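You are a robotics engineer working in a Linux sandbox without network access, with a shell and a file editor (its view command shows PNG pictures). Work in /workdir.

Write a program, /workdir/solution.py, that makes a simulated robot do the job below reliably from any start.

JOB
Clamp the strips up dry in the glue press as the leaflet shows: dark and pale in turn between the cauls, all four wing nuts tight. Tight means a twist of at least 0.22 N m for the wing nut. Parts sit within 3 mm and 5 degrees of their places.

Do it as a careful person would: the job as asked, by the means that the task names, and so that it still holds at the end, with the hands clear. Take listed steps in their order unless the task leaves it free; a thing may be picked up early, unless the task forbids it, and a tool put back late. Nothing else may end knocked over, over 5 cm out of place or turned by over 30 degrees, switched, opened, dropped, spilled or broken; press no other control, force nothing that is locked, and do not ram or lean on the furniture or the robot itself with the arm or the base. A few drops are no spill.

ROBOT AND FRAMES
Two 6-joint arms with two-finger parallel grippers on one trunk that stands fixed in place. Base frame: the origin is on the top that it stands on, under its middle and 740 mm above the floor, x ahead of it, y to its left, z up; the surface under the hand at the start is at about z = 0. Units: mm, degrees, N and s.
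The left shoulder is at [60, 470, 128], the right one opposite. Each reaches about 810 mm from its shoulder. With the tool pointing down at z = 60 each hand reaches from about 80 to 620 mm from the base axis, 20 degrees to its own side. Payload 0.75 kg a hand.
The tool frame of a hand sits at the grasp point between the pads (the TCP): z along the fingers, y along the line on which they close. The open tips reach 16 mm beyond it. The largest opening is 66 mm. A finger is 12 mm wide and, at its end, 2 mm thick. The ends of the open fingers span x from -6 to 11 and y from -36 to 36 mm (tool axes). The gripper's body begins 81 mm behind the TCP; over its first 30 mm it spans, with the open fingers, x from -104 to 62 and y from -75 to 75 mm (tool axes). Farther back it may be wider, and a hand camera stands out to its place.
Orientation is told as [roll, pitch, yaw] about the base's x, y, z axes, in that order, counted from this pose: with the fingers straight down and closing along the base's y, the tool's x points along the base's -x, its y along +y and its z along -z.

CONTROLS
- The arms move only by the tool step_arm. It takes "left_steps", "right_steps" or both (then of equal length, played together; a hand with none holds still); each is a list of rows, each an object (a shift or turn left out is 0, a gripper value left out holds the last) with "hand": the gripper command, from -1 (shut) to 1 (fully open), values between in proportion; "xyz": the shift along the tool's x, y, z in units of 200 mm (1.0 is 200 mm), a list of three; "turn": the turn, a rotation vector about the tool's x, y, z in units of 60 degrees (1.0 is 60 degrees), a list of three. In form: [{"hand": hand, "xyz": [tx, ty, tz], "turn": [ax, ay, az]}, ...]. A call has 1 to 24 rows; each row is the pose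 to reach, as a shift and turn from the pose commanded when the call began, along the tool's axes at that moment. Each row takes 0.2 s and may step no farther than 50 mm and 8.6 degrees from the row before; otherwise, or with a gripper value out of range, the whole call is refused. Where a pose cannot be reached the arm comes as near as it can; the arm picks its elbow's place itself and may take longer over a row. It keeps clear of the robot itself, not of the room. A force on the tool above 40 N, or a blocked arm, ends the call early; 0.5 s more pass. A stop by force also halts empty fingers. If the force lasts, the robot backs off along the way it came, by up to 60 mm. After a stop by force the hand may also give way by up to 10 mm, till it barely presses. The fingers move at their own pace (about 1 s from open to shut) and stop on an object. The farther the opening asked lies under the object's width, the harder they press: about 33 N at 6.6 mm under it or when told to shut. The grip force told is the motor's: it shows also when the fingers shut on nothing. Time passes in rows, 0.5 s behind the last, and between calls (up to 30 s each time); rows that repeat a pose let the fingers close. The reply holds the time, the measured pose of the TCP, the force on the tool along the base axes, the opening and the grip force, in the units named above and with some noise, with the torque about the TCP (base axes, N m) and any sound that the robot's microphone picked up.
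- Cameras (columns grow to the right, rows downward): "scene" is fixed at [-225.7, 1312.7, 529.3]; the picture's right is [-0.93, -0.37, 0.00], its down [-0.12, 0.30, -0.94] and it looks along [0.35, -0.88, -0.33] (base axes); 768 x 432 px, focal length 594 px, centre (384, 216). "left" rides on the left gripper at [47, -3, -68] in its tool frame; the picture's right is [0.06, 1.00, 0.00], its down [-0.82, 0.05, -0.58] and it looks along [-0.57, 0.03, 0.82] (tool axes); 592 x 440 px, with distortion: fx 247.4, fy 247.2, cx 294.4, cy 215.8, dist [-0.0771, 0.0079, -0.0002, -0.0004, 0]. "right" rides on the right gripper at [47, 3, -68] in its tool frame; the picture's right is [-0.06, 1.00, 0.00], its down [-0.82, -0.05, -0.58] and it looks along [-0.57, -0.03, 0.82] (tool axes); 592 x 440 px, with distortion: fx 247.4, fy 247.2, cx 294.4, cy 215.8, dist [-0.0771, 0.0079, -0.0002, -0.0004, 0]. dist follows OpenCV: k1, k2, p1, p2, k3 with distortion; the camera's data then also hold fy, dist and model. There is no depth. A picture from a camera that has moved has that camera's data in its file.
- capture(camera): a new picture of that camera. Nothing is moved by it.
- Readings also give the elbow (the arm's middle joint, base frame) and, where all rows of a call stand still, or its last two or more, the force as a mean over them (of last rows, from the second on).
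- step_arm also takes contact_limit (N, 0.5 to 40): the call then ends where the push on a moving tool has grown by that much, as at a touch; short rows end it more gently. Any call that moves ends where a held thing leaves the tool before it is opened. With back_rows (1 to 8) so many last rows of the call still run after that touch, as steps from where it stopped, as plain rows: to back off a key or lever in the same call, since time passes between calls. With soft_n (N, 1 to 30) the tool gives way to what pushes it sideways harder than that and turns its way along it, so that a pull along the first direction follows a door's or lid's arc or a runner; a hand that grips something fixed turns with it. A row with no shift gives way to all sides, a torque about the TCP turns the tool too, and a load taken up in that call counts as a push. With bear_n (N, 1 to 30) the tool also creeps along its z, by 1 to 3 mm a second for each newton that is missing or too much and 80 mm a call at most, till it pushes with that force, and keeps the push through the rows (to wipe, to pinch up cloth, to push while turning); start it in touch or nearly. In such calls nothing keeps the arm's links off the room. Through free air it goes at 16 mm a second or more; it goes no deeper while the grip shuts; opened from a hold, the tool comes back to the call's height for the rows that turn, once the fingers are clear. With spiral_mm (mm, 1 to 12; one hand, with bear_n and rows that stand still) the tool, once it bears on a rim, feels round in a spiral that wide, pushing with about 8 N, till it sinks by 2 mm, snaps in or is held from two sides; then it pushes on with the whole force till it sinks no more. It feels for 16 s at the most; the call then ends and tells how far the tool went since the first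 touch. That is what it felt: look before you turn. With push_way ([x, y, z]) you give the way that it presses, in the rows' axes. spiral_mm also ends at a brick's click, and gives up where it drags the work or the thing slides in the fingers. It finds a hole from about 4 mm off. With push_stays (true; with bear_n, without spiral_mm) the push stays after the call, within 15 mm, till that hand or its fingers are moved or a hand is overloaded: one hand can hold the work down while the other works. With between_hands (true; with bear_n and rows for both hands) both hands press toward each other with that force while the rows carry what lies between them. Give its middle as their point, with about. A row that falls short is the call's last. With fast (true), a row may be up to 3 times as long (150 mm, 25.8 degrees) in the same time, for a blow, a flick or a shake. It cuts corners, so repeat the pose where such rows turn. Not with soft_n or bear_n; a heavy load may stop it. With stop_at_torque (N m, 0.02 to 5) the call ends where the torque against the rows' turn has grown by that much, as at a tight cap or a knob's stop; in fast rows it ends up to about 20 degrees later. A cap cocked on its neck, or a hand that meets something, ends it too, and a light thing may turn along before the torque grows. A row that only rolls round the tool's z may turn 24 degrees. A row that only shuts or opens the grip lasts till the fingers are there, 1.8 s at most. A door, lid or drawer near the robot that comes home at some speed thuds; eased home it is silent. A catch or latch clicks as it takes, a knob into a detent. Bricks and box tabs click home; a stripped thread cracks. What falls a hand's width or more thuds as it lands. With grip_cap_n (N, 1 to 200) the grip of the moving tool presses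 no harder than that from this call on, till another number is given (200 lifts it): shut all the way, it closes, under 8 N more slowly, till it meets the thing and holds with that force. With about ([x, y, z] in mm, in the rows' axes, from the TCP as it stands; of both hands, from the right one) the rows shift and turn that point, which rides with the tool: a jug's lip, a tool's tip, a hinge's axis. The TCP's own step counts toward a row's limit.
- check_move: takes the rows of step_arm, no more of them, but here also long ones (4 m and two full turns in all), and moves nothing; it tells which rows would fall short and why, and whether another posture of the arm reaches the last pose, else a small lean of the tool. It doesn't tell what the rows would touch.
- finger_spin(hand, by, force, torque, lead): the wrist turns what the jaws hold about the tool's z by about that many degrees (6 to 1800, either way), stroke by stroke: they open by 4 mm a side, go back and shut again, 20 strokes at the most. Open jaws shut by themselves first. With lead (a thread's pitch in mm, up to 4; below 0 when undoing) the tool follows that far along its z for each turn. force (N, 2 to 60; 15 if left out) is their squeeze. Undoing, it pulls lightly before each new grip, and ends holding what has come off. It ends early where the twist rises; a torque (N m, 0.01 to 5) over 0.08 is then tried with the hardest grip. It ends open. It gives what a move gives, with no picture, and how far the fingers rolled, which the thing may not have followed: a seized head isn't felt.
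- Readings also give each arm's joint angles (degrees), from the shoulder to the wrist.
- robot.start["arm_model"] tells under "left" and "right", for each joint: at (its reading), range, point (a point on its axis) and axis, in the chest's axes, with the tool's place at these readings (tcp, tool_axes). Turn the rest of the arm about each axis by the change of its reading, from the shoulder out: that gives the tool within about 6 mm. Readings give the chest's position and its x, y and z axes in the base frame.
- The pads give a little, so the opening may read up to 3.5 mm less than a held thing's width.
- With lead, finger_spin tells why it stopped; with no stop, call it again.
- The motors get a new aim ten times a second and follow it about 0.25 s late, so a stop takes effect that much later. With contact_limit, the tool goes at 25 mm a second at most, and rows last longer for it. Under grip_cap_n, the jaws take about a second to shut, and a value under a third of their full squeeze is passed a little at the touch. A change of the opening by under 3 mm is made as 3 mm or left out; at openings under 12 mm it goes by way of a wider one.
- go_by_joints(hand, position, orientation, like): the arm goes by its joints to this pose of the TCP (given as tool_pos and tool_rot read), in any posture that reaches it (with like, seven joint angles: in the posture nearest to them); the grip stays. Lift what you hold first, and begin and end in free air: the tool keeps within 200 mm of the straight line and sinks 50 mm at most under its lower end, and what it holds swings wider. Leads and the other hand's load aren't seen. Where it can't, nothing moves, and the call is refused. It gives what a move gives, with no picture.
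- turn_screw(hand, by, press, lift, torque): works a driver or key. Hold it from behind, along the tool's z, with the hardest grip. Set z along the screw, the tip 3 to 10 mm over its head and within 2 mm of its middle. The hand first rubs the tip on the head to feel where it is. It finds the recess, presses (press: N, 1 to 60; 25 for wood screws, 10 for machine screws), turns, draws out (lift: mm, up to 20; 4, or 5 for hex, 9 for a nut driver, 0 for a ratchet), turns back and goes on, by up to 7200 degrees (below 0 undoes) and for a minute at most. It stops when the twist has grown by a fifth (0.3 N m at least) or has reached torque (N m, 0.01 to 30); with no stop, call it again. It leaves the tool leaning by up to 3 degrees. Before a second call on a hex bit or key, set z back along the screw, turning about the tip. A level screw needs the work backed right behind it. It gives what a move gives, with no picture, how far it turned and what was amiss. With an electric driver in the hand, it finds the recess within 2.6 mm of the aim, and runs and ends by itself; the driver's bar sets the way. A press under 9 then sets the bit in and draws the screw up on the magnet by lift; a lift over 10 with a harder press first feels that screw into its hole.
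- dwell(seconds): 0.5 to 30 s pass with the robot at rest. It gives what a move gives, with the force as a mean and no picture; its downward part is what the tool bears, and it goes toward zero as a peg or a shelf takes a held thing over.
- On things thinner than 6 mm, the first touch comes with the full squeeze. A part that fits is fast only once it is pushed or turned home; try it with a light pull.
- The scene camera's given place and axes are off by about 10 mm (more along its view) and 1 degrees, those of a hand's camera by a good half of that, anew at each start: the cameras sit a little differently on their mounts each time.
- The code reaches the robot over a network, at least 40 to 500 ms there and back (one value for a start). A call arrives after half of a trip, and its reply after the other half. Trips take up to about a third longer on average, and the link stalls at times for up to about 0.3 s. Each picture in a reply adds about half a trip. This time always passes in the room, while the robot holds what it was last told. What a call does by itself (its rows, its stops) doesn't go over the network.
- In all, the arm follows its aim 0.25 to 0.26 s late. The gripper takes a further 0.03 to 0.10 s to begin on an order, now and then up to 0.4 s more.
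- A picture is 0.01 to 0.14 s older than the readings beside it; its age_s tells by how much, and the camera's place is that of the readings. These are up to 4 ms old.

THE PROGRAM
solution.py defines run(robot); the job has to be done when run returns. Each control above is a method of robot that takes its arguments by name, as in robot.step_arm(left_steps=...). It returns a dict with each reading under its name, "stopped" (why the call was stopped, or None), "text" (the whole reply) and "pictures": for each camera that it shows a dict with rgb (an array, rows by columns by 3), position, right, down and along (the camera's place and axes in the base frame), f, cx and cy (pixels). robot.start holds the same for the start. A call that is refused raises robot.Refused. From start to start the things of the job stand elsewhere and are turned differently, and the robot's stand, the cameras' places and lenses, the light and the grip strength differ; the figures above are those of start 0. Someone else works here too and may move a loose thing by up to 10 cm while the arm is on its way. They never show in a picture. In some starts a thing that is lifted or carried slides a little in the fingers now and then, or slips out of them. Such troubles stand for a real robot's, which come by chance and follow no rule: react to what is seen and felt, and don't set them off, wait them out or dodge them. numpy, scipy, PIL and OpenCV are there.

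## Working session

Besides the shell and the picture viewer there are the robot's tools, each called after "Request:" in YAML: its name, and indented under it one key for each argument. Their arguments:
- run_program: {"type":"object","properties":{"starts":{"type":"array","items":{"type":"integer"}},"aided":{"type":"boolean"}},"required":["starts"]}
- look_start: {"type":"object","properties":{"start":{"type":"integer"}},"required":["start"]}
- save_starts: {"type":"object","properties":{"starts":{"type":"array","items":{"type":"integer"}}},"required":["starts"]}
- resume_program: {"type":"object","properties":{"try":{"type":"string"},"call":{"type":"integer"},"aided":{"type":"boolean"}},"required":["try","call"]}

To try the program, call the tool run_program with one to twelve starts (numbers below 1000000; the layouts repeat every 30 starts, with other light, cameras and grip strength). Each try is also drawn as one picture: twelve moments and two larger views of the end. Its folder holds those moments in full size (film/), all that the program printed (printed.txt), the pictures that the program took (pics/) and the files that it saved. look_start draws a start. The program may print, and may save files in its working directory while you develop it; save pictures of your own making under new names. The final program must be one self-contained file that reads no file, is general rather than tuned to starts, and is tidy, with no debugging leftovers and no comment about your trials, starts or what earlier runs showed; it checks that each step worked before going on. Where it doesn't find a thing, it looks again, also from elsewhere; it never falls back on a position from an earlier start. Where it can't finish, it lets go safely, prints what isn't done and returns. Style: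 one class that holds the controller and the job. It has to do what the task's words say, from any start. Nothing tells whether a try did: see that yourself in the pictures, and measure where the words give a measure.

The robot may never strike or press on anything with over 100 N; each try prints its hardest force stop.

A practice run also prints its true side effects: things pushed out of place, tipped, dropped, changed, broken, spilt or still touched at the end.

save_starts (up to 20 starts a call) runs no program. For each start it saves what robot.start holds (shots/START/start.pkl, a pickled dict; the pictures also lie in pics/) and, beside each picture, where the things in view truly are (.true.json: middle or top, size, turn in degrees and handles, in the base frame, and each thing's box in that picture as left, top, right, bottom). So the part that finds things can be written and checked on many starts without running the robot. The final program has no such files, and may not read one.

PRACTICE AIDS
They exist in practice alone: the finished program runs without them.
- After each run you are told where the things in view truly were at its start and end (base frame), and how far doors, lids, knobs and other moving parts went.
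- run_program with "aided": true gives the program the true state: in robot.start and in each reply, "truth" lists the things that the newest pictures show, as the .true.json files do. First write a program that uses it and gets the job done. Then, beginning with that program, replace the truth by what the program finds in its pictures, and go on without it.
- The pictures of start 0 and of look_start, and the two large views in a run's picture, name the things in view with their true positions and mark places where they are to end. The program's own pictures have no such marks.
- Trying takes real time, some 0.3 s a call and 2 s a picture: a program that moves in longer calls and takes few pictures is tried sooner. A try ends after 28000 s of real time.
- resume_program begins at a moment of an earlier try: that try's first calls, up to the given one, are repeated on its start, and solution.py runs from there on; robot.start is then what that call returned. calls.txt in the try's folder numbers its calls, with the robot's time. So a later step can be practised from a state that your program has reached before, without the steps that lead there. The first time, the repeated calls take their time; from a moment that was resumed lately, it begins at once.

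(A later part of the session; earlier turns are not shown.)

```bash
cd /workdir; sed -n 150,205p src/p2_shapes.py; cat src/p4_vision.py src/p5_motion.py
```

```text
    [line((0, -210, 6), (0, 210, 6), (-1, 0, 0))]
    + [line((0, s * 210, 6), (75, s * 210, 136), (0, s, 0), 2) for s in (1, -1)], spacing=8.0)
MAST = make_shape([post(0, 0, 60, (0, 60)), np.vstack([post(0, 0, 35, [60]), post(-100, 0, 35, [500])])],
                  spacing=10.0)
ARM_FOOT = make_shape([post(0, 0, 115, (0, 22)), post(0, 0, 75, (22, 170))], spacing=10.0)
PALM = make_shape([box((-41, 26), (-78, 78), (-120, -82)), box((-24, 24), (-52, 52), (-84, -66)),
                   box((-38, 38), (-38, 38), (-235, -120)), box((-124, -40), (-23, 23), (-148, -94)),
                   box((43, 61), (-11, 11), (-88, -66))], spacing=10.0)
FINGER = finger_shape()
HAND_CORNERS = np.vstack([PALM.corners, box((-1.3, 8.5), (-35, 35), [FINGERTIP])])
STRIP, CAUL = plank_shape(210, 44, 10, 88, 5.5), plank_shape(210, 44, 12, 88, 5.5)
BATTEN = plank_shape(116, 28, 16, 42, 5)
PIN, WASHER, NUT = pin_shape(), washer_shape(), nut_shape()


def finger_outline(width):
    """The edges of both fingers that stand out against a bright wall, in the tool frame."""
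    edges = []
    for s in (1, -1):
        for start, end, darker in (((-3.31, 0.41, 10), (-19.68, 5.01, -35), (0, 1, 0)),
                                   ((9.65, 4.1, 10), (14.74, 14.74, -15), (0, -1, -1))):
            ends = (np.array([start, end]) + (0, width / 2, 0)) * (1, s, 1)
            edges.append(line(*ends, unit(darker) * (1, s, 1)))
    return Record(planes=[], edges=np.vstack(edges), rounds=(), centre=np.zeros(3), radius=60.0)


def hand_parts(width):
    """The hand's solids as (pose in the tool frame, shape)."""
    finger = frame((0, width / 2, 0))
    return [(finger, FINGER), (np.diag([1, -1, 1, 1]) @ finger, FINGER), (np.eye(4), PALM)]


def limbs(rounds, eye):
    """The outlines that upright cones show to an eye."""
    edges = []
    for x, y, low_radius, low, high_radius, high in rounds:
        radius, way = low_radius + (high_radius - low_radius) * (eye[2] - low) / (high - low), eye[:2] - (x, y)
        if abs(radius) < 0.8 * size(way):
            for s in (1, -1):
                out = turned(z=heading(way) + s * math.acos(radius / size(way)) / RAD)[:3, 0]
                edges.append(line((x, y, low) + low_radius * out, (x, y, high) + high_radius * out))
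        elif low_radius != high_radius:
            radius, z = max((low_radius, low), (high_radius, high))
            edges.append(ring((x, y, z), radius))
    return edges


def crossing(planes, eye, points, grow):
    """Where sight lines (0 at the eye, 1 at the point) enter and leave a solid; inf if they miss."""
    slope = (points - eye) @ planes[:, :3].T
    at = (grow - planes[:, :3] @ eye - planes[:, 3]) / np.where(np.abs(slope) < 1e-9, 1e-9, slope)
    enter, leave = np.where(slope < 0, at, -1e9).max(1), np.where(slope >= 0, at, 1e9).min(1)
    hit = (enter < leave) & (leave > 0)
    return np.where(hit, enter, np.inf), np.where(hit, leave, np.inf)


    # -------------------------------------------------------------- vision

    def snap(self, arm):
        picture = self.robot.capture(camera=arm.name)["pictures"][arm.name]
        self.note_joints(arm, self.read_joints(arm, self.read_camera(picture) @ inverse(arm.told_mount)))
        other = self.other(arm)
        return Record(arm=arm, q=arm.q, width=arm.width, rgb=np.asarray(picture["rgb"])[..., :3].astype(np.uint8),
                      focal=np.array([picture["f"], picture.get("fy", picture["f"])]),
                      centre=np.array([picture["cx"], picture["cy"]]), distortion=picture.get("dist", [0] * 5),
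                      camera=self.tool(arm) @ arm.mount.pose,
                      other_hand=[(self.tool(other) @ pose, shape) for pose, shape in hand_parts(other.width)])

    def look(self, arm):
        """Take a picture, and place the camera by the press and the rack."""
        view = self.snap(arm)
        for fixture in (self.press, self.rack):
            self.measure(view, fixture)
        return view

    def in_the_way(self, view, but=None):
        """Everything known that can hide something in a view."""
        tool = view.camera @ inverse(view.arm.mount.pose)
        return ([(tool @ pose, shape) for pose, shape in hand_parts(view.width)[:2]] + view.other_hand
                + [(self.where(thing), thing.shape) for thing in self.things if thing is not but and not thing.lost])

    def marks(self, view, thing, pose, pivot, spacing=3.0):
        """Evenly spaced points on the edges that a thing at this pose would show in a view."""
        eye = view.camera[:3, 3]
        edges = np.vstack([thing.shape.edges, *limbs(thing.shape.rounds, apply(inverse(pose), eye))])
        pixels = project(view, apply(pose, edges[:, :3]))
        way = np.minimum(np.linalg.norm(np.diff(pixels, axis=0, prepend=0), axis=1), spacing).cumsum()
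        keep = np.unique(way // spacing, return_index=True)[1]
        keep = keep[in_picture(view, pixels[keep])]
        own = [(pose, thing.shape)] if thing.slot is None else self.in_the_way(view, thing) + [(pose, thing.shape)]
        keep = keep[visible(eye, apply(pose, edges[keep, :3]), own)]
        edges, pixels, points = edges[keep], pixels[keep], apply(pose, edges[keep, :3])
        slopes = np.stack([project(view, points + 0.01 * axis) - pixels for axis in np.eye(3)], -1) / 0.01
        tangents, darker = (np.einsum("nij,nj->ni", slopes, edges[:, k:k + 3] @ pose[:3, :3].T) for k in (3, 6))
        normals = tangents[:, ::-1] * (-1, 1) / (np.linalg.norm(tangents, axis=1, keepdims=True) + 1e-9)
        polarity = np.sign((normals * darker).sum(1))
        if thing.slot and (thing.holder or thing.placed or raised(thing.shape, pose)):
            polarity = polarity * (edges[:, 9] > 2.5)
        pull = np.einsum("ni,nij->nj", normals, slopes)
        return Record(view=view, points=points, pixels=pixels, normals=normals, polarity=polarity,
                      weights=edges[:, 9], jacobian=np.c_[pull, np.cross(points - pivot, pull) * RAD])

    @staticmethod
    def probe(marks, reach):
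        """The four strongest edges across each mark, where hue counts most: their offsets in pixels, and strengths."""
        steps = np.arange(-reach - 3, reach + 3.01, 0.5)
        across = marks.pixels[:, None] + steps[:, None] * marks.normals[:, None]
        along = (marks.normals[:, ::-1] * (-1, 1))[:, None]
        light = cv2.LUT(marks.view.rgb, (np.arange(256, dtype=np.float32) / 255) ** 2.2)
        profile = sum(sample(light, across + k * along) for k in (-1, 0, 1)) / 3
        slope = 2 * gaussian_filter1d(profile, 1.6, axis=1, order=1)
        steep = np.sqrt((slope ** 2).mean(2) + 5 * slope.var(2))
        before, middle, after = steep[:, :-2], steep[:, 1:-1], steep[:, 2:]
        peaks = ((middle > before) & (middle >= after) & (np.abs(steps[1:-1]) <= reach)
                 & (slope.mean(2)[:, 1:-1] * marks.polarity[:, None] <= 0.2 * middle))
        contrast = peaks * middle * 116 / (profile[:, 1:-1].mean(2) + 0.005) ** 0.545
        bend = np.minimum(before - 2 * middle + after, -1e-6)
        offsets = steps[1:-1] + np.clip((before - after) / 4 / bend, -0.3, 0.3)
        best = np.argsort(-contrast, 1)[:, :4]
        return np.take_along_axis(offsets, best, 1), np.clip((np.take_along_axis(contrast, best, 1) - 1.5) / 6, 0, 1)

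    @staticmethod
    def edge_map(view, blur):
        """Blurred edge directions of a view, with and without their sense."""
        smooth = cv2.GaussianBlur(view.rgb.astype(np.float32), (0, 0), 1.0)
        gx, gy = cv2.Sobel(smooth, -1, 1, 0, scale=1 / 8), cv2.Sobel(smooth, -1, 0, 1, scale=1 / 8)
        power = (gx * gx + gy * gy).mean(2, keepdims=True) + 9
        field = np.dstack([gx.mean(2), gy.mean(2), (gx * gx - gy * gy).mean(2), 2 * (gx * gy).mean(2)])
        field[..., :2] *= np.sqrt(power - 8.99)
        return cv2.GaussianBlur(field / power, (0, 0), blur) * math.hypot(1, blur / 1.5)

    def hunt(self, all_marks, pivot, cov, doubt):
        """Random search, within a covariance, for the twist that lays the marks on edges."""
        values, vectors = np.linalg.eigh(cov)
        root, best = vectors * np.sqrt(np.maximum(values, 0)), np.zeros(6)
        for scale, count in ((1.2, 2000), (0.4, 700), (0.12, 500)):
            draws = np.vstack([best, best + scale * self.random.standard_normal((count, 6))])
            twists = draws @ root.T
            turns = Rotation.from_rotvec(twists[:, 3:], degrees=True).as_matrix()
            score, total = 0, 0
            for marks in all_marks:
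                points = (marks.points - pivot) @ turns.transpose(0, 2, 1) + (pivot + twists[:, :3])[:, None]
                pixels = project(marks.view, points)
                field = sample(self.edge_map(marks.view, max(0.7, doubt * scale / 6)), pixels)
                (nx, ny), signed = marks.normals.T, marks.polarity != 0
                wanted = np.c_[-marks.normals * marks.polarity[:, None], nx * nx - ny * ny, 2 * nx * ny]
                wanted *= (marks.weights * np.where(signed, 0.5, 1))[:, None]
                score = score + np.einsum("dnk,nk,dn->d", field, wanted, in_picture(marks.view, pixels))
                total += marks.weights.sum()
            best = draws[np.argmax(score / total - 0.004 * (draws ** 2).sum(1))]
        return root @ best

    def fit(self, views, thing, pose, pivot, cov):
        """The twist about pivot that lays a thing's edges on those in the views, and how well it does."""
        def marks_at(twist, spacing=3.0):
            found = (self.marks(view, thing, twisted(pose, twist, pivot), pivot + twist[:3], spacing) for view in views)
            found = [marks for marks in found if len(marks.points)]
            return found if sum(len(marks.points) for marks in found) * spacing >= 30 else []

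        fit = Record(twist=np.zeros(6), cov=cov, match=0.0, count=0, pose=pose)
        all_marks = marks_at(fit.twist)
        if not all_marks:
            return fit
        jacobian = np.vstack([marks.jacobian for marks in all_marks])
        doubt = math.sqrt(np.percentile(((jacobian @ cov) * jacobian).sum(1), 80))
        if doubt > 2.5:
            fit.twist = self.hunt(marks_at(fit.twist, 3.0 + len(jacobian) / 60) or all_marks, pivot, cov, doubt)
        for reach, widths in ((6, (2.5, 2.5, 1.5, 1.5)), (3, (1.0, 1.0, 0.7, 0.7, 0.7))):
            all_marks, start = marks_at(fit.twist), fit.twist
            if not all_marks:
                return fit
            jacobian = np.vstack([marks.jacobian for marks in all_marks])
            offsets, strengths = map(np.vstack, zip(*(self.probe(marks, reach) for marks in all_marks)))
            for width in widths:
                misses = (jacobian @ (fit.twist - start))[:, None] - offsets
                shares = strengths * np.exp(-0.5 * (misses / width) ** 2)
                found = shares.sum(1)
                matches = found / (found + 0.15) * strengths.max(1)
                weights = matches / width ** 2 / (1 + len(found) / 100)
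                information = (jacobian.T * weights) @ jacobian
                push = jacobian.T @ (weights * (shares * misses).sum(1) / (found + 1e-9))
                fit.cov = cov @ np.linalg.inv(np.eye(6) + information @ cov)
                fit.twist = fit.cov @ (information @ fit.twist - push)
        weights = np.concatenate([marks.weights for marks in all_marks])
        fit.match = float(np.average(matches, weights=weights))
        if hasattr(thing.shape, "thickness") and not thing.placed and (weights > 1).sum() > 8:
            # Only its ends and holes tell whether a plank has moved along itself.
            fit.match = min(fit.match, matches[weights > 1].mean() + 0.2)
        fit.count, fit.pose = len(matches), twisted(pose, fit.twist, pivot)
        return fit

    def edge_layer(self, views, grid):
        """What the views show on a level grid: edge directions with and without their sense, and streaks of wood."""
        field, cover = 0, 0.2
        for view in views:
            eye, pixels, coarse = view.camera[:3, 3], project(view, grid), grid[::3, ::3]
            seen = visible(eye, coarse.reshape(-1, 3), self.in_the_way(view))
            seen = cv2.resize(seen.reshape(coarse.shape[:2]).astype(np.uint8), grid.shape[1::-1])
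            seen = cv2.erode(seen * in_picture(view, pixels), np.ones((5, 5)))
            weight = seen * ((eye[2] - grid[..., 2]) / np.linalg.norm(grid - eye, axis=2)) ** 2
            rgb = cv2.GaussianBlur(sample(view.rgb.astype(np.float32), pixels), (0, 0), 1.0)
            grey, warmth = rgb.mean(2), rgb[..., 0] - rgb[..., 2]
            streak = np.clip(cv2.morphologyEx(warmth, cv2.MORPH_TOPHAT, np.ones((13, 13))) / 40 - 0.2, 0, 1)
            slope = np.array([cv2.Sobel(grey, -1, 0, 1, scale=1 / 8), cv2.Sobel(grey, -1, 1, 0, scale=1 / 8)])
            gx, gy = slope / (np.hypot(*slope) + 3)
            field, cover = field + weight * np.array([gx, gy, gx * gx - gy * gy, 2 * gx * gy, streak]), cover + weight
        return (field / cover).astype(np.float32)

    def scan(self, views, shape, rests, centre, span, count, least=0.12, step=2.5):
        """Likely poses of a shape in an area, best first; rests are the poses to try, over the origin."""
        rim = int(shape.radius / step) + 2
        xs, ys = (middle + step * np.arange(-int(half / step) - rim, int(half / step) + rim + 1)
                  for middle, half in zip(centre, span))
        rows, columns = len(xs) - 2 * rim, len(ys) - 2 * rim
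        layers, score, best, poses = {}, -1, 0, []
        for index, rest in enumerate(rests):
            points, wanted = seen_from_above(shape, rest)
            total = np.zeros((rows, columns), np.float32)
            for (i, j, k), weights in zip(np.round(points / (step, step, 2.5)).astype(int) + (rim, rim, 0), wanted):
                if k not in layers:
                    grid = np.stack(np.broadcast_arrays(xs[:, None], ys, 2.5 * k), -1)
                    layers[k] = self.edge_layer(views, grid)
                for layer, weight in zip(layers[k], weights):
                    if weight:
                        cv2.scaleAdd(layer[i:i + rows, j:j + columns], weight, total, total)
            best, score = np.where(total > score, index, best), np.maximum(total, score)
        while len(poses) < count and score.max() > least:
            i, j = np.unravel_index(score.argmax(), score.shape)
            poses.append(shifted(rests[best[i, j]], (xs[i + rim], ys[j + rim], 0)))
            cv2.circle(score, (int(j), int(i)), int(14 / step), 0, -1)
        return poses

    def confirm(self, views, thing, pose, spread):
        """Refine a likely pose in the views that show it best."""
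        shown = [len(self.marks(view, thing, pose, pose[:3, 3]).points) for view in views]
        best = [views[k] for k in np.argsort(shown)[::-1][:3]]
        fit = self.fit(best, thing, pose, pose[:3, 3], np.diag(np.square(spread)))
        fit.views = best
        return fit

    def colour(self, views, thing, pose):
        """The median colour of a thing's face."""
        points, colours = apply(pose, thing.shape.face), []
        for view in views:
            pixels = project(view, points)
            seen = in_picture(view, pixels) & visible(view.camera[:3, 3], points, self.in_the_way(view, thing))
            colours += list(sample(view.rgb, pixels[None])[0][seen])
        return np.median(colours, 0) if len(colours) > 5 else None

    # -------------------------------------------------------------- motion

    def other(self, arm):
        return self.arms[arm is self.arms[0]]

    @staticmethod
    def reserve(arm, q):
        """How far joint readings are from their limits, the elbow from the side wall, or the hand from its own arm."""
        swing, shoulder = (q + arm.offset)[:2] * RAD
        elbow = arm.side * arm.base.pose[1, 3] - UPPER_ARM[2] * math.sin(shoulder) * math.sin(swing) + 66
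        reserve = min((q - JOINT_LOW).min(), (JOINT_HIGH - q).min(), (arm.wall - elbow) / 2)
        if q[2] > 125:
            x, y, z = apply(joint_frames(arm.side, q)[-1], HAND_CORNERS).T
            reserve = min(reserve, (np.hypot(x, y) - np.interp(z, (55, 75), (122, 80))).min())
        return reserve

    def solve(self, arm, tool):
        """Joint readings at which the tool truly is at a pose (None if out of reach), and the stretch."""
        q, stretch = joint_angles(arm.side, inverse(arm.base.pose) @ tool @ inverse(arm.slack.pose))
        q = q - arm.offset
        return q if stretch < REACH and self.reserve(arm, q) > 0 else None, stretch

    def joints_for(self, arm, tool):
        q = self.solve(arm, tool)[0]
        if q is None:
            raise NoWay("a pose is out of reach")
        return q

    def strain(self, arm, tool):
        """How awkward a pose is for an arm, more so if the present step has tried it; infinite without reserve."""
        q, stretch = self.solve(arm, tool)
        if q is None or stretch > REACH - 4 or self.reserve(arm, q) < 5:
            return math.inf
        return ((max(0, stretch - 560) / 22) ** 2 + (max(0, stretch - 582) / 5) ** 2 + (q[3] / 50) ** 2
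                + (q[5] / 130) ** 2 + sum(6 * math.exp(-(size(q - tried) / 12) ** 2) for tried in arm.tried))

    def send(self, arm, commands, width=None, **options):
        """Play commanded joint angles, one set to a row; tell whether that was cut short."""
        for first in range(0, len(commands), 24):
            start, rows = inverse(joint_frames(arm.side, arm.command)[-1]), []
            for q in commands[first:first + 24]:
                step = start @ joint_frames(arm.side, q)[-1]
                turn = turn_between(np.eye(4), step)
                rows.append({"xyz": (step[:3, 3] / 200).tolist(), "turn": (turn / 60).tolist()})
            if width is not None:
                arm.asked, rows[0]["hand"] = width, 2 * min(width, OPEN) / OPEN - 1
            reply = self.robot.step_arm(**{arm.name + "_steps": rows}, **options)
            arm.command, arm.width, arm.reply = q, reply[arm.name + "_width"], reply
            self.note_joints(arm, self.read_joints(arm, self.read_tool(reply, arm.name)))
            if reply["stopped"] or "out of reach" in reply["text"]:
                # The robot has set its command anew; the next move in free air shows where to.
                arm.command, arm.trim, arm.adrift = arm.q, np.zeros((2, 6)), True
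                return True
        return False

    @staticmethod
    def lead(arm, q):
        """How far the command has to be ahead of the joints, going the way they last went."""
        sag, friction = joint_lag(arm.side, q)
        return arm.way * friction - sag + np.where(arm.way > 0, *arm.trim)

    @staticmethod
    def paced(arm, commands, speed):
        """Rows along a string of commands that start and end gently; speed is in mm a row."""
        commands = np.array(commands)
        poses = [joint_frames(arm.side, q)[-1] for q in commands]
        effort = np.cumsum([0] + [max(size(b[:3, 3] - a[:3, 3]), 5.4 * size(turn_between(a, b)), 1e-3) / speed
                                  for a, b in zip(poses, poses[1:])])
        for count in itertools.count(2):
            steps = np.minimum(1, np.minimum(np.arange(1, count + 1) / 2, np.arange(count, 0, -1) / 3))
            if steps.sum() >= effort[-1]:
                at = steps.cumsum() / steps.sum() * effort[-1]
                return list(np.array([np.interp(at, effort, joint) for joint in commands.T]).T)

    def follow(self, arm, legs, speed, width=None, free=True):
        """Take the joints through strings of readings; in free air, learn the lead from the result."""
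        rows, last = [arm.command], arm.q
        for leg in legs:
            commands = [rows[-1]]
            for q in leg:
                way = np.where(np.abs(q - last) > 0.05, np.sign(q - last), arm.way)
                if (way != arm.way).any():
                    # Joints that turn back take up their friction before any of them moves on.
                    arm.way = way
                    commands.append(last + self.lead(arm, last))
                commands.append(q + self.lead(arm, q))
                last = q
            rows += self.paced(arm, commands, speed)
        if self.send(arm, rows[1:] + rows[-1:] * 2, width):
            arm.tried.append(arm.q)
            raise Trouble(f"the {arm.name} arm was stopped")
        if free and arm.adrift:
            arm.command, arm.adrift = arm.command + arm.q - last, False
        elif free:
            share = np.where([arm.way > 0, arm.way < 0], 0.5, 0.3)
            arm.trim = np.clip(arm.trim + share * (last - arm.q), -1.5, 1.5)

    def straight(self, arm, start, end, spacing=10.0):
        """Joint readings along a line; the arm may start a little beyond the limits that are kept here."""
        count = int(max(size(end[:3, 3] - start[:3, 3]), 3 * size(turn_between(start, end))) / spacing) + 1
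        poses = (blend(start, end, k / count) for k in range(count))
        poses = list(itertools.dropwhile(lambda pose: self.solve(arm, pose)[0] is None, poses))
        return [self.joints_for(arm, pose) for pose in poses[1:] + [end]]

    def glide(self, arm, tool, speed=15, width=None, free=True):
        """Move in a straight line."""
        self.follow(arm, [self.straight(arm, self.tool(arm), tool)], speed, width, free)

    def settle(self, arm, tool, tolerance, points=(PINCH,), tries=8):
        """Correct the pose till the given points of the hand are where they should be; height counts less."""
        for attempt in range(tries + 1):
            miss = max(size(each * (1, 1, 0.4)) for each in apply(self.tool(arm), points) - apply(tool, points))
            if miss < tolerance or attempt == tries:
                return miss
            self.follow(arm, [[self.joints_for(arm, tool)]], 15)

    def set_fingers(self, arm, width):
        self.send(arm, [arm.command], width)

    def travel(self, arm, goal, width=None):
        """Go to a pose by a way that is clear of everything known."""
        if self.other(arm).at_work:
            self.park(self.other(arm))
        self.move_clear(arm, goal, width)
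        arm.at_work = True

    def move_clear(self, arm, goal, width=None):
        if width is not None and width < arm.width - 3:
            self.set_fingers(arm, width)
        legs = self.route(arm, goal, max(arm.width, width or 0))
        arm.trim *= 0.4
        self.follow(arm, legs, 30 if self.held(arm) else 40, width)

    def park(self, arm):
        self.move_clear(arm, hand_pose((320, arm.side * 460, 280)))
        arm.at_work = False
```

```bash
cd /workdir; cat src/p6_plan.py src/p7_find.py
```

```text
    # ------------------------------------------------------------ planning

    def obstacles(self, arm=None, but=None):
        """Points on everything that an arm has to keep off."""
        bodies = [(self.where(thing), thing.shape) for thing in self.things if thing is not but and not thing.holder]
        bodies += [(frame((60, y, 0)), ARM_FOOT) for y in (470, -470)] + [(np.eye(4), MAST)]
        if self.press and not self.named("leaflet"):
            bodies += [(shifted(self.press.pose, (260, y, 0)), LEAFLET) for y in (60, -60)]
        if arm:
            other = self.other(arm)
            bodies += [(self.tool(other) @ pose, shape) for pose, shape in hand_parts(other.width)]
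        return np.vstack([apply(pose, shape.cloud) for pose, shape in bodies])

    def wall_gap(self, points):
        return min(arm.wall - (arm.side * points[:, 1]).max() for arm in self.arms)

    def room(self, cloud, tool, width, load=None):
        """Clearance of the hand, and of what it holds, from a cloud, the table and the side walls."""
        parts = hand_parts(width) + ([(load.pose, load.shape)] if load else [])
        parts = [(tool @ pose, shape) for pose, shape in parts]
        corners = np.vstack([apply(pose, shape.corners) for pose, shape in parts])
        floor = corners[:, 2].min()
        return min(gap_to(cloud, parts), max(floor, min(3 * floor, 6)), self.wall_gap(corners))

    def within_reach(self, arm, tool):
        """The pose drawn toward the shoulder till the arm reaches it with ease."""
        inward = unit((arm.base.pose[:3, 3] - apply(tool, (0, 0, -HAND_LENGTH))) * (1, 1, 0))
        for distance in range(0, 300, 5):
            if self.solve(arm, shifted(tool, distance * inward))[1] < REACH - 5:
                return shifted(tool, distance * inward)
        return tool

    def route(self, arm, goal, width):
        """Legs that lead to a pose: away from the start, across, and in to the goal."""
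        cloud, load, start = self.obstacles(arm), self.held(arm), self.tool(arm)
        ends = [(pose[:3, 3], self.room(cloud, pose, width, load)) for pose in (start, goal)]

        def clear(leg, limits, widening=0.0, least=-math.inf):
            for tool in (self.tool(arm, leg[k]) for k in self.random.permutation(len(leg))):
                needed = min(20, *(gap - 1.5 + widening * size(tool[:3, 3] - at) for at, gap in limits))
                if self.room(cloud, tool, width, load) < max(needed, least):
                    return False
            return True

        def ways_out(pose, q):
            yield 0, [q]
            ways = [(UP, 0), (-pose[:3, 2], 5)] + [(unit(turned(z=a)[:3, 0] + 2 * UP), 60) for a in range(0, 360, 90)]
            for (way, extra), distance in itertools.product(ways, (30, 60, 100, 150, 210)):
                try:
                    top = self.within_reach(arm, shifted(pose, distance * way))
                    yield distance + extra, [q] + self.straight(arm, pose, top)
                except NoWay:
                    continue

        if ends[1][1] < 0:
            raise NoWay("the hand has no room")
        outs, ins, checked = list(ways_out(start, arm.q)), list(ways_out(goal, self.joints_for(arm, goal))), {}
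        for (_, out), (_, back) in sorted(itertools.product(outs, ins), key=lambda pair: pair[0][0] + pair[1][0]):
            for leg, end in zip((out, back), ends):
                if id(leg) not in checked:
                    checked[id(leg)] = clear(leg[1:], [end])
            if checked[id(out)] and checked[id(back)]:
                swing = np.abs(back[-1] - out[-1]) @ (9, 8, 7, 3, 4, 2)
                across = list(np.linspace(out[-1], back[-1], int(swing / 18) + 2)[1:])
                if all(self.reserve(arm, q) > 0 for q in across) and clear(across, ends, 0.15, 0.5):
                    return [leg for leg in (out[1:], across, back[-2::-1]) if leg]
        raise NoWay("the arm has no clear way")

    def viewpoint(self, arm, target, distance, facing, slant, clearance=25):
        """The free pose nearest to the one asked from which the camera has target just ahead of the fingers."""
        cloud, options = self.obstacles(), []
        for swing, tip, back in itertools.product(range(-180, 180, 15), range(-10, 41, 10), (1, 1.25, 1.6)):
            tool = hand_pose((0, 0, 0), facing + swing, slant + tip - 12)
            ray = apply(tool @ turned(y=-12), UP)
            tool = shifted(tool, target - back * distance * ray - apply(tool, arm.mount.pose[:3, 3]))
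            if slant + tip <= 65:
                cost = (swing / 30) ** 2 + (tip / 12) ** 2 + 8 * (back - 1) + self.strain(arm, tool) / 2
                options.append((cost, tool))
        for cost, tool in sorted(options, key=lambda option: option[0]):
            if cost < math.inf and self.room(cloud, tool, OPEN, self.held(arm)) >= clearance:
                return cost, tool
        return math.inf, None

    def peek(self, arm, target, distance, swing=0, slant=15, facing=None):
        """Go and look at a point; swing turns the camera from the arm's own direction."""
        target = np.array(target, float)
        if facing is None:
            facing = heading(target - arm.shoulder[:3, 3]) + arm.side * swing
        tool = self.viewpoint(arm, target, distance, facing, slant)[1]
        if tool is None:
            raise NoWay("there is no place to look from")
        self.travel(arm, tool, None if self.held(arm) else OPEN)
        return self.look(arm) if self.rack else self.snap(arm)

    def nearest_arm(self, point):
        return min(self.arms, key=lambda arm: size(point[:2] - arm.shoulder[:2, 3]) - 40 * arm.at_work)

    def level(self, points):
        """Height of the highest bare surface under some points."""
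        for fixture, half, top in ((self.press, (62, 125), PRESS_TOP), (self.rack, (50, 160), RACK_TOP)):
            if (np.abs(apply(inverse(fixture.pose), points)[..., :2]) < half).all(-1).any():
                return top
        return 0.0

    def plan(self, thing, grips, goals, arms=None):
        """The easiest arm, grip and goal for moving a thing, or None."""
        def room_above(tool, opening, heights):
            near, gap = cloud[np.abs(cloud[:, 1] - tool[1, 3]) < 230], math.inf
            for height in heights:
                gap = gap if gap < 1.2 else min(gap, self.room(near, shifted(tool, height * UP), opening))
            return gap

        def hidden(arm, grip, goal):
            pose = shifted(goal.pose, goal.rise / 2 * UP)
            eye = (pose @ grip @ arm.mount.pose)[:3, 3]
            return 1 - visible(eye, apply(pose, thing.shape.keys), [(self.press.pose, PRESS)]).mean()

        cloud, options = self.obstacles(but=thing), []
        for grip in grips:
            tool = thing.pose @ grip.tool
            tips = apply(tool, box((-1.3, 8.5), (-grip.opening / 2, grip.opening / 2), [FINGERTIP]))
            lift = self.level(tips) + 1.6 - tips[:, 2].min()
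            if tool[2, 2] > -0.5 or lift > grip.play:
                continue
            tool = shifted(tool, max(lift, 0) * UP)
            for arm in arms or self.arms:
                pick = Record(arm=arm, grip=inverse(thing.pose) @ tool, width=grip.width, opening=grip.opening,
                              gap=None)
                cost = grip.cost + (self.strain(arm, tool) + self.strain(arm, shifted(tool, HOVER * UP))) / 2
                for goal in goals if cost < math.inf else ():
                    end = goal.pose @ pick.grip
                    if end[2, 2] < -0.5:
                        strain = (self.strain(arm, end) + self.strain(arm, shifted(end, goal.rise * UP))) / 2
                        options.append((cost + strain + goal.cost + 0.3 * self.other(arm).at_work, pick, goal))
        best = None
        for cost, pick, goal in sorted(options, key=lambda option: option[0]):
            if cost >= (best.cost if best else math.inf):
                break
            if pick.gap is None:
                pick.gap = room_above(thing.pose @ pick.grip, pick.opening, (0, 12, 28, HOVER))
            for fall in np.arange(0, goal.spare + 1, 4) if pick.gap > 1.2 else ():
                gap = room_above(goal.pose @ pick.grip, pick.opening, np.linspace(fall, goal.rise, 4))
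                total = (cost + fall / 10 + max(0, 5 - pick.gap) + max(0, 6 - gap) / 2
                         + 8 * hidden(pick.arm, pick.grip, goal))
                if gap > 1.2 and total < (best.cost if best else math.inf):
                    best = Record(**vars(pick), thing=thing, origin=thing.pose, goal=goal, fall=fall, cost=total)
                if gap > 6:
                    break
        return best

    # ------------------------------------------------------- finding things

    def find_press(self):
        for (x, y), arm in itertools.product(((250, 0), (330, 80), (180, -80)), self.arms):
            view = self.peek(arm, (x, y + arm.side * 30, 0), 370, slant=20, facing=0)
            for pose in self.scan([view], PRESS, yawed(21, 3), (270, 0), (180, 280), 3, step=4):
                fit = self.confirm([view], stand_in(PRESS), pose, (6, 6, 12, 3, 3, 3))
                if fit.match > SURE and fit.count > 80:
                    self.press = self.new_thing("press", PRESS, frame(fit.pose[:3, 3] * (1, 1, 0),
                                                (0, 0, heading(fit.pose[:, 0]))), flat(20, 4))
                    self.measure(view, self.press)
                    return [view]
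        raise Trouble("the press was not found")

    def tour(self, arm):
        """Pictures of the press from all round, of the arm's side of the table, and of the fingers."""
        views, centre = [], apply(self.press.pose, (0, 0, PRESS_TOP))
        for distance, swing, slant in ((330, 50, 15), (290, -50, 15), (300, -125, 5), (290, 0, 40),
                                       (270, 135, 5), (270, 65, 30)):
            for view in self.pictures(arm, [(centre + (0, arm.side * 25, 0), distance, swing, slant)]):
                self.measure(view, self.press, SURE)
                views.append(view)
        views += self.pictures(arm, [(centre + (170, arm.side * 70, 0), 300, 30, 35)]) + self.sweep(arm, 0)
        self.travel(arm, hand_pose((380, arm.side * 455, 300), tilt=50))
        for width in (18, OPEN):
            self.set_fingers(arm, width)
            views.append(self.snap(arm))
            views[-1].fingers = True
        return views

    def sweep(self, arm, shift):
        """Pictures that cover the arm's side of the table, the first of them looking outward."""
        inner = self.press.pose[1, 3] + arm.side * 220
        rows = np.linspace(arm.side * 430, inner, 2 + (arm.side * inner < 180))
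        spots = [(350, arm.side * 560, 90 * arm.side, 25)] + [(330, y, -90 * arm.side, 10) for y in rows]
        spots += [(x, arm.side * 380, 0, 10) for x in (440, 240)]
        return self.pictures(arm, [((x + shift, y + shift, 0), 370, 0, slant, facing + shift)
                                   for x, y, facing, slant in spots])

    def find_wall(self, arm, views):
        """How far out the table is free on an arm's side."""
        foot = Record(edges=line((-200, 0, 0), (200, 0, 0), (0, -arm.side, 0)), planes=[], rounds=(),
                      centre=np.zeros(3), radius=200.0)
        outermost = max((arm.side * apply(thing.pose, thing.shape.corners)[:, 1]).max() for thing in self.things)
        nearest = max(outermost + 8, 570)
        for pose in self.scan(views, foot, yawed(3, 1), (370, arm.side * (nearest + 130)), (1, 130), 1, 0.4):
            return arm.side * pose[1, 3] - 8
        return nearest + 120

    def calibrate(self, views):
        """Work the arms' errors out anew from stored views, starting from the present estimate."""
        now = [arm.q for arm in self.arms]
        for arm in self.arms:
            self.doubt_arm(arm)
        for thing in self.things:
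            self.assume(thing, thing.pose, flat(8, 2))
        for view in views:
            self.note_joints(view.arm, view.q)
            if hasattr(view, "fingers"):
                fingers = Record(shape=finger_outline(view.width), slot=None, holder=view.arm, pose=np.eye(4),
                                 pivot=np.zeros(3))
                view.fingers = self.measure(view, fingers, SURE)
            else:
                for thing in self.things:
                    self.measure(view, thing, SURE)
        for arm, q in zip(self.arms, now):
            self.note_joints(arm, q)
            self.assume(arm.slack, np.eye(4), SLACK)
        for view in views:
            view.camera = self.tool(view.arm, view.q) @ view.arm.mount.pose

    def identify(self, views, thing, pose, spread, least):
        """The name of what the views show of this shape near a pose (None if nothing), and its fit."""
        fit = self.confirm(views, thing, pose, spread)
        colour = self.colour(fit.views, thing, fit.pose) if fit.match > least and fit.count > 35 else None
        return None if colour is None else part_name(thing.shape, colour, self.dark_from), fit

    def make_sure(self, fit, shape):
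        """Identify a small part strictly, from closer by if it was only seen from afar."""
        point, views = apply(fit.pose, shape.centre), fit.views
        if fit.match < FAIR + 0.05 or min(size(view.camera[:3, 3] - point) for view in views) > 190:
            views = self.pictures(self.nearest_arm(point), [(point, 160, swing, 20) for swing in (-40, 50)]) or views
        return self.identify(views, stand_in(shape), fit.pose, LOOSE, FAIR)

    def spot(self, views, shape, centre, span, groups, spread, leads=()):
        """Names and poses of the unknown things of a shape in an area, the surest first; groups hold poses to try."""
        def is_new(pose):
            return all(size((apply(pose, shape.centre) - point) * (1, 1, 1 if small else 2.5)) > 20 for point in taken)

        taken = [apply(thing.pose, thing.shape.centre) for thing in self.things if not (thing.holder or thing.lost)]
        small, poses = shape in SMALL_PARTS, list(leads)
        for rests in groups:
            poses += self.scan(views, shape, rests, centre, span, 14, 0.1, 1.25 if small else 2.5)
        found = [self.identify(views, stand_in(shape), pose, spread, SEEN if small else SURE)
                 for pose in poses if is_new(pose)]
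        for name, fit in sorted(found, key=lambda each: -each[1].match):
            if name and is_new(fit.pose):
                name, fit = self.make_sure(fit, shape) if small else (name, fit)
                taken.append(apply(fit.pose, shape.centre))
                if name:
                    yield name, fit.pose

    def named(self, name):
        return [thing for thing in self.things if thing.name == name]

    def shaped(self, shape):
        return [thing for thing in self.things if thing.shape is shape]

    def survey(self):
        """Calibrate both arms and find the press, the rack and the planks."""
        self.things, self.press, self.rack = [], None, None
        for arm in self.arms:
            self.park(arm)
        views = self.find_press()
        for arm in self.arms:
            views += self.tour(arm)
        self.calibrate(views)
        table = [view for view in views if not hasattr(view, "fingers")]
        if not all(any(getattr(view, "fingers", None) for view in views if view.arm is arm) for arm in self.arms):
            raise Trouble("the fingers were not seen")
        for shift in (40, -40, None):
            behind = self.press.pose[:2, 3] + (205, 0)
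            for pose in () if self.rack else self.scan(table, RACK, yawed(20, 2), behind, (100, 150), 1):
                fit = self.confirm(table, stand_in(RACK), pose, flat(3, 2))
                if fit.match > SEEN:
                    self.rack = self.new_thing("rack", RACK, fit.pose, flat(2, 1))
            for shape in (STRIP, BATTEN):
                for name, pose in self.spot(table, shape, *WHOLE_TABLE, [shape.rests], (2, 2, 1, 0.1, 0.1, 2)):
                    if len(self.shaped(PLANKS[name])) < PLANK_COUNTS[PLANKS[name]]:
                        pose[2, 3] = PLANKS[name].thickness / 2
                        self.new_thing(name, PLANKS[name], pose, flat(2, 1))
            if self.rack and all(len(self.shaped(shape)) == count for shape, count in PLANK_COUNTS.items()):
                break
            if shift is None:
                raise Trouble("not all the parts were found")
            for arm in self.arms:
                more = self.sweep(arm, shift)
                more += self.pictures(arm, [(apply(self.press.pose, (130, shift, 0)), 300, shift, 25)])
                views, table = views + more, table + more
        self.calibrate(views)
        for arm in self.arms:
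            arm.wall = self.find_wall(arm, table)
        self.sort_strips(table)
        self.find_leaflet(table)
        self.add_small_parts()

    def sort_strips(self, views):
        """Light and cameras shift the colours, so the darker half of the strips are the dark ones."""
        shades = {strip: darkness(self.colour(views, strip, strip.pose)) for strip in self.shaped(STRIP)}
        self.dark_from = np.median(list(shades.values()))
        for strip, shade in shades.items():
            strip.name = "dark strip" if shade > self.dark_from else "pale strip"

    def find_leaflet(self, views):
        """The leaflet leans behind the rack; unless it is seen, the hands keep well away from there."""
        fit = max((self.confirm(views, stand_in(LEAFLET), self.rack.pose @ frame((80, y, 0)), (10, 30, 1, 0.1, 1, 2.5))
                   for y in (-60, 0, 60)), key=lambda fit: fit.match)
        if fit.match > SURE:
            self.new_thing("leaflet", LEAFLET, fit.pose, GRAIN)

    def add_small_parts(self):
        """Expect the pins and washers at their seats on the rack; each is looked for before it is taken."""
        for shape, seat in [(PIN, (0, y, 54)) for y in (140, -140)] + [(WASHER, (-28, y, 27.7)) for y in RACK_ROW]:
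            self.new_thing(SMALL_PARTS[shape], shape, self.rack.pose @ frame(seat), flat(2, 0))

    def find_nuts(self):
        """Search for the wing nuts, which may stand or lie anywhere on the rack."""
        for y in RACK_ROW[len(self.named("wing nut")):]:
            self.new_thing("wing nut", NUT, self.rack.pose @ frame((22, y, RACK_TOP)), GRAIN).lost = True
        self.find_lost()

    def pictures(self, arm, shots):
        """Views for those of the shots (arguments of peek) that the arm can get to."""
        views = []
        for shot in shots:
            with contextlib.suppress(NoWay):
                views.append(self.peek(arm, *shot))
        return views

    def searches(self, thing):
        """Ever wider sets of views for a lost thing, each with the middle and size of its area and poses to try."""
        point, shape, small = thing.pose[:3, 3].copy(), thing.shape, thing.shape in SMALL_PARTS
        tops = sorted({round(apply(each.pose, each.shape.corners)[:, 2].max()) for each in self.things
                       if each.placed and each.name in PLANKS})
        levels = [0, 11, RACK_TOP, PRESS_TOP] + tops[-3:] + [PIN_TOP, STUD_TOP] * (not small)
        groups = [[shifted(pose, level * UP) for level in levels for pose in poses]
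                  for poses in (shape.rests, shape.props)]
        if small and self.level(point) == RACK_TOP:
            views = [view for arm in self.arms for view in self.pictures(arm, [
                (apply(self.rack.pose, (15, arm.side * y, 27)), 140, swing, 30)
                for y, swing in ((100, -30), (35, 30))])]
            yield views, self.rack.pose[:2, 3], (85, 185), [[shifted(pose, RACK_TOP * UP) for pose in shape.rests]]
            yield views, self.rack.pose[:2, 3], (120, 220), groups
        point[2] = min(point[2], 70 if self.level(point) == PRESS_TOP else 10)
        arm = self.nearest_arm(point)
        views = self.pictures(arm, [(point, 190 if small else 290, swing, 12) for swing in (60, 0, -60)])
        yield views, point, (130, 130), groups
        for arm in self.arms if small else ():
            around = [point + 130 * turned(z=angle)[:3, 0] for angle in range(0, 360, 45)]
            views = views + self.pictures(arm, [(spot * (1, 1, 0), 230, 0, 10) for spot in around
                                                if arm.side * spot[1] > -150 and spot[0] > 80])
        if small:
            yield views, point, (240, 240), groups
        for shift in (30, -30):
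            views = []
            for arm in self.arms:
                views += self.sweep(arm, shift)
                views += self.pictures(arm, [(apply(self.press.pose, (x, 0, 0)), 300, shift, 20) for x in (0, 130)])
            yield views, *WHOLE_TABLE, groups[:1 if small else 2]

    def find_again(self, thing):
        """Search for a thing that is not where it was, and for others of its name that are lost."""
        def missing():
            return [each for each in self.named(thing.name) if each.lost]

        def borne(pose):
            """A plank that is off the table needs something known to lie or lean on."""
            aloft = thing.name in PLANKS and (lean(pose) > 10 or raised(thing.shape, pose))
            return not aloft or gap_to(self.obstacles(but=thing), [(pose, thing.shape)]) < 8

        thing.lost = True
        leads = [thing.pose, thing.plan.origin] if thing.plan else [thing.pose]
        for views, *area in self.searches(thing):
            for each in missing() if views else ():
                self.find_in_place(views, each)
            for name, pose in self.spot(views, thing.shape, *area, LOOSE, leads) if views and missing() else ():
                if name == thing.name and borne(pose):
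                    found = min(missing(), key=lambda each: size(each.pose[:3, 3] - pose[:3, 3]))
                    found.placed, found.plan = False, None
                    self.rest(found, pose)
                if not missing():
                    break
            if not thing.lost:
                return
        raise Trouble(f"a {thing.name} is lost")

    def find_in_place(self, views, thing):
        """See whether a lost thing has got to its place on the press after all."""
        if thing.placed or thing.plan and thing.plan.goal.final:
            pose = thing.pose if thing.placed else thing.plan.goal.pose
            least = FAIR if thing.shape in SMALL_PARTS else SEEN
            fits = [self.identify(views, stand_in(thing.shape, True), pose @ spin, (1.5, 1.5, 2, 3, 3, 3), least)
                    for spin in (yawed(90, 10) if thing.shape is NUT else [np.eye(4)])]
            name, fit = max(fits, key=lambda each: each[1].match)
            if name == thing.name and (name not in PLANKS or abs(fit.pose[2, 3] - pose[2, 3]) < 3.5):
                thing.placed = True
                self.rest(thing, fit.pose)

    def find_lost(self):
        for thing in self.things:
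            if thing.lost:
                self.find_again(thing)
```

```bash
cd /workdir; cat src/p8_handle.py
```

```text
    # ------------------------------------------------------------ handling

    def rest(self, thing, pose, shift=3.0, turn=3.0):
        """Expect a thing to rest at about this pose."""
        thing.holder, thing.lost = None, False
        if thing.shape is PIN and lean(pose) < 45:
            pose = pose if pose[2, 2] > 0 else pose @ turned(x=180)
            self.assume(thing, pose, (0.4, 0.4, 1, turn, turn, 0), (0, 0, -40))
        else:
            spread = (shift, shift, 0.3, 0.5, 0.5, 0 if thing.shape is WASHER else turn)
            self.assume(thing, pose, spread, thing.shape.centre)
        if thing.shape is NUT and lean(pose) > 45:
            # A nut on its side rolls on its hub till a wing touches.
            roll = 15 * np.r_[9 * RAD * np.cross(pose[:3, 2], UP), pose[:3, 2]]
            self.cov[thing.slot, thing.slot] += np.outer(roll, roll)

    def free_around(self, cloud, shape, pose):
        """Clearance of a thing on the table from a cloud and the side walls."""
        return min(gap_to(cloud, [(pose, shape)], 45), self.wall_gap(apply(pose, shape.corners)))

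    def table_goals(self, shape, attitudes, spare=0):
        """Goals for a part on the barest spot of each arm's side; attitudes are (pose, yaws, cost)."""
        cloud, goals = self.obstacles(), []
        for arm in self.arms:
            spots = [(350 + x, arm.side * (400 + y), 0) for x in range(-120, 121, 30) for y in range(-210, 121, 30)]
            spot = max(spots, key=lambda spot: self.free_around(cloud, shape, frame(spot))
                       - math.hypot(spot[0] - 350, abs(spot[1]) - 400) / 30)
            goals += [make_goal(shifted(pose, spot), 35, spare, cost, False)
                      for attitude, yaws, cost in attitudes for pose in resting(shape, attitude, yaws)]
        return goals

    def detour(self, thing, moves, ways):
        """The easiest of the first few moves (grips, goals) after which a thing can go on by its ways, or None."""
        start, options = thing.pose, []
        for plan in filter(None, (self.plan(thing, *move) for move in moves)):
            thing.pose = plan.goal.pose
            then = self.plan(thing, *ways(thing))
            thing.pose = start
            if then and then.gap > 3:
                options.append((plan.cost + then.cost, plan))
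            if len(options) == 5:
                break
        return min(options, key=lambda option: option[0])[1] if options else None

    def stopover(self, thing, ways):
        """Plan to take a thing to a bare spot near the press first, for a better grip or for the other arm."""
        def moves():
            for y, x, side in itertools.product(range(170, 400, 45), (300, 245, 355, 190, 410, 465), (1, -1)):
                poses = [shifted(pose, (x, self.press.pose[1, 3] + side * y, 0)) for pose in rests]
                goals = [make_goal(pose, 35, final=False) for pose in poses
                         if self.free_around(cloud, thing.shape, pose) > 25]
                if goals:
                    yield ways(thing)[0], goals

        cloud, rests = self.obstacles(but=thing), resting(thing.shape, thing.pose, range(0, 360, 30))
        lift = self.plan(thing, *just_lifting(ways)(thing))
        return self.detour(thing, moves(), ways) if lift and lift.gap > 2.5 else None

    def make_room(self, plank, ways):
        """Slide a plank, with the fingertips on its top, to where it can be taken; tell whether there is a way."""
        cloud, moves = self.obstacles(but=plank), []
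        least = min(self.free_around(cloud, plank.shape, plank.pose), 8) - 1
        for way in (turned(z=angle)[:3, 0] for angle in range(0, 360, 20)):
            grips = touch_grips(plank.shape, way)
            tipping = (3 * way[1] * plank.shape.thickness / plank.shape.width) ** 2
            for distance in range(20, 81, 12):
                pose = shifted(plank.pose, distance * unit(plank.pose[:3, :3] @ way * (1, 1, 0)))
                gap = self.free_around(cloud, plank.shape, pose)
                if gap < least:
                    break
                moves.append((grips, [make_goal(pose, 30, cost=distance / 10 - gap / 3 + tipping)]))
        plan = self.detour(plank, sorted(moves, key=lambda move: move[1][0].cost), just_lifting(ways))
        if plan and self.approach(plan):
            self.slide(plan)
        return bool(plan)

    def slide(self, plan):
        """Drag a plank along; the soft arm trails its command by about 13 mm meanwhile."""
        arm, plank = plan.arm, plan.thing
        tool, shift = shifted(plank.pose @ plan.grip, 4 * UP), plan.goal.pose[:3, 3] - plank.pose[:3, 3]
        self.glide(arm, tool, 8)
        path = self.straight(arm, tool, self.within_reach(arm, shifted(tool, shift + 13 * unit(shift))), 6.5)
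        commands = [arm.command] * 6 + [arm.command + q - arm.q for q in path + path[-1:]]
        self.send(arm, commands, bear_n=7, push_way=(-tool[2, :3]).tolist())
        arm.adrift = True
        self.rise(arm, HOVER)
        self.rest(plank, plan.goal.pose, 4 + 0.2 * size(shift), 6)
        if not self.measure(self.look(arm), plank):
            self.find_again(plank)

    def rise(self, arm, height):
        self.glide(arm, self.within_reach(arm, shifted(self.tool(arm), height * UP)), 12)

    def approach(self, plan):
        """Bring the open hand over a thing; tell whether the thing is still as planned."""
        thing, expected = plan.thing, plan.thing.pose
        self.travel(plan.arm, shifted(expected @ plan.grip, HOVER * UP), plan.opening)
        self.rest(thing, expected)
        if not self.measure(self.look(plan.arm), thing):
            self.find_again(thing)
            return False
        return size(thing.pose[:3, 3] - expected[:3, 3]) < 5 and size(turn_between(expected, thing.pose)) < 6

    def choose(self, name, point, ways):
        """Plan for the thing of a name that is nearest to a point and can be taken; None after making room for one."""
        things = sorted((thing for thing in self.named(name) if not thing.placed),
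                        key=lambda thing: size(thing.pose[:3, 3] - point) + 10 * lean(thing.pose))
        # A plank that has fallen onto something has to be cleared away first, and each batten has its own side.
        fallen = [thing for thing in things if raised(thing.shape, thing.pose)]
        things, tight = fallen[:1] or things[:1 if name == "cross batten" else None], None
        for thing in things:
            plan = self.plan(thing, *ways(thing))
            if plan and (plan.gap > 2.5 or name not in PLANKS):
                return plan
            tight = tight or plan
        for thing in () if fallen else things:
            plan = self.stopover(thing, ways)
            if plan or name in PLANKS and self.make_room(thing, ways):
                return plan
        for thing in things:
            attitudes = [(thing.shape.rests[0], range(0, 360, 30), 0), (thing.pose, range(0, 360, 30), 1)]
            tight = tight or self.plan(thing, spare_grips(thing.shape), self.table_goals(thing.shape, attitudes, 12))
        if tight is None:
            raise Trouble(f"there is no way to take a {name}")
        return tight

    def fetch(self, name, point, ways):
        """Pick up a thing of a name for its place at a point; ways(thing) gives the grips and the goals."""
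        for _ in range(10):
            plan = self.choose(name, point, ways)
            if plan and self.approach(plan):
                self.pick(plan)
                if plan.goal.final:
                    return plan
                self.put_down(plan)
        raise Trouble(f"the hand did not get a {name}")

    @staticmethod
    def pick_pose(plan):
        """The planned tool pose, shifted and turned about the vertical as its thing has been since."""
        planned, now = plan.origin @ plan.grip, plan.thing.pose @ plan.grip
        twist = np.r_[apply(now, PINCH) - apply(planned, PINCH), 0, 0, turn_between(planned, now)[2]]
        return twisted(planned, twist, apply(planned, PINCH))

    def pick(self, plan):
        arm, thing = plan.arm, plan.thing
        arm.tried += [self.joints_for(arm, pose @ plan.grip) for pose in (plan.origin, plan.goal.pose)]
        self.glide(arm, shifted(self.pick_pose(plan), 20 * UP), width=plan.opening)
        if not self.measure(self.look(arm), thing):
            thing.lost = True
            raise Trouble(f"the {thing.name} is not where it was")
        tool = self.pick_pose(plan)
        self.settle(arm, shifted(tool, 16 * UP), 1.2, tries=2)
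        self.glide(arm, shifted(tool, 3 * UP), 8)
        self.glide(arm, tool, 8)
        self.settle(arm, tool, 0.8, tries=3)
        if thing.shape is WASHER and thing.pose[2, 3] - self.level(tool[:3, 3]) < 4:
            # A washer that lies flat is only caught with the fingertips right down.
            self.glide(arm, shifted(tool, -2 * UP), 4, free=False)
        self.set_fingers(arm, 0)
        if not -4.5 < arm.width - plan.width < 2.5:
            self.set_fingers(arm, plan.opening)
            thing.lost = True
            raise Trouble(f"the fingers missed the {thing.name}")
        plan.origin, pose = thing.pose, inverse(self.tool(arm)) @ thing.pose
        thing.holder, thing.plan = arm, plan
        self.assume(thing, pose, (0.8, 1, 0.8, 1.5, 1.5, 1.5), apply(inverse(pose), PINCH))
        self.rise(arm, 35)
        self.check_hold(thing)

    def check_hold(self, thing):
        """Feel that a thing is still in the fingers, and see how it sits there unless it is hidden."""
        if thing.holder.width < thing.plan.width - 6:
            raise Trouble(f"the {thing.name} has slipped out of the fingers")
        view = self.look(thing.holder)
        if (len(self.marks(view, thing, self.where(thing), np.zeros(3)).points) > 25
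                and not self.measure(view, thing, FAINT, SLIPS)):
            raise Trouble(f"the {thing.name} is not seen in the fingers")

    def present(self, thing, pose, tolerance):
        """Bring a held thing exactly to a pose in free air."""
        tool = pose @ inverse(thing.pose)
        self.glide(thing.holder, tool, 10)
        self.settle(thing.holder, tool, tolerance, apply(thing.pose, thing.shape.keys))

    def lower(self, thing, pose, speed=6):
        self.glide(thing.holder, pose @ inverse(thing.pose), speed, free=False)

    def let_go(self, plan, pose, rise=25):
        self.set_fingers(plan.arm, plan.opening)
        self.rest(plan.thing, pose)
        self.rise(plan.arm, rise)

    def put_down(self, plan):
        """Set a held thing down on the table or the rack, and see how it has come to rest."""
        arm, thing, pose = plan.arm, plan.thing, plan.goal.pose
        tool, level = pose @ plan.grip, self.level(pose[:3, 3])
        self.travel(arm, shifted(tool, plan.goal.rise * UP))
        self.measure(self.look(arm), thing, FAINT, SLIPS)
        lowest = apply(tool @ thing.pose, thing.shape.corners)[:, 2].min()
        tool = shifted(tool, (max(level - lowest, -1.5) + plan.fall) * UP)
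        self.glide(arm, shifted(tool, 8 * UP), 10)
        self.settle(arm, shifted(tool, 8 * UP), 1.5, tries=2)
        self.glide(arm, shifted(tool, -0.5 * UP), 5, free=False)
        self.set_fingers(arm, plan.opening)
        self.rest(thing, pose)
        if thing.shape is NUT and lean(pose) < 45:
            self.rest(thing, frame((*pose[:2, 3], level), (0, 0, heading(pose[:, 0]))), 4, 8)
        self.glide(arm, self.tool(arm) @ frame((0, 0, -22)), 6)
        self.rise(arm, 20)
        if not self.measure(self.look(arm), thing, FAIR):
            self.find_again(thing)

    def lay_aside(self, thing):
        """Empty the hand: a plank goes back to where it lay, or else onto the bare table like the small parts."""
        plan, cloud = thing.plan, self.obstacles()
        goals = [make_goal(plan.origin, HOVER, cost=-5, final=False)] * (thing.name in PLANKS)
        goals += self.table_goals(thing.shape, [(plan.origin, range(0, 360, 15), 0)])
        options = []
        for goal, (grip, cost) in itertools.product(goals, ((inverse(thing.pose), 0), (plan.grip, 20))):
            low, high = goal.pose @ grip, shifted(goal.pose @ grip, goal.rise * UP)
            cost += goal.cost + self.strain(plan.arm, low) + self.strain(plan.arm, high)
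            if cost < math.inf:
                gap = min(self.room(cloud, low, plan.opening), self.room(cloud, high, plan.opening, thing))
                options.append((cost + 10 * max(0, 1 - gap), goal, grip))
        if not options:
            raise NoWay(f"there is no place for the {thing.name}")
        (_, plan.goal, plan.grip), plan.fall = min(options, key=lambda option: option[0]), 0
        self.put_down(plan)

    def poke(self, thing, entry, enough):
        """Lower a held thing gently from just above its entry pose; tell whether it sinks far enough."""
        self.present(thing, shifted(entry, 3 * UP), 0.8)
        for push in np.arange(5, enough + 12, 3.3):
            self.lower(thing, shifted(entry, -push * UP), 4)
            self.check_hold(thing)
            sunk = apply(entry, thing.shape.keys) - apply(self.where(thing), thing.shape.keys)
            depth, centred = sunk[:, 2].min(), size(sunk[:, :2].mean(0)) < 3
            if depth > enough:
                return centred
            if push > 8 and (depth < push / 5 or not centred):
                break
        return False

    def thread(self, thing, entries, enough=3.3):
        """Start a held thing onto its posts or into its hole, and return the shift with which it went in.

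        entries() are its poses as it just meets them.  A long plank shows only its far end, at a glancing
        angle that makes it seem too far off, so it is aimed ahead, and by another amount if it catches.
        """
        arm, tool = thing.holder, thing.plan.goal.pose @ thing.plan.grip
        for ahead in (1.2, 1.2, 3.0, -0.6, 1.2, 4.0):
            shift = -ahead * unit(tool[:3, 0] * (1, 1, 0)) if thing.name in LAYERS else np.zeros(3)
            self.travel(arm, self.within_reach(arm, shifted(entries()[0], shift + 20 * UP) @ inverse(thing.pose)))
            self.check_hold(thing)
            self.present(thing, shifted(entries()[0], shift + 7 * UP), 1.5)
            self.check_hold(thing)
            if all(self.poke(thing, shifted(entry, shift), enough) for entry in entries()):
                return shift
            self.rise(arm, 20)
            if thing.name in LAYERS:
                with contextlib.suppress(NoWay):
                    self.inspect()
        raise Trouble(f"the {thing.name} does not go in")
```

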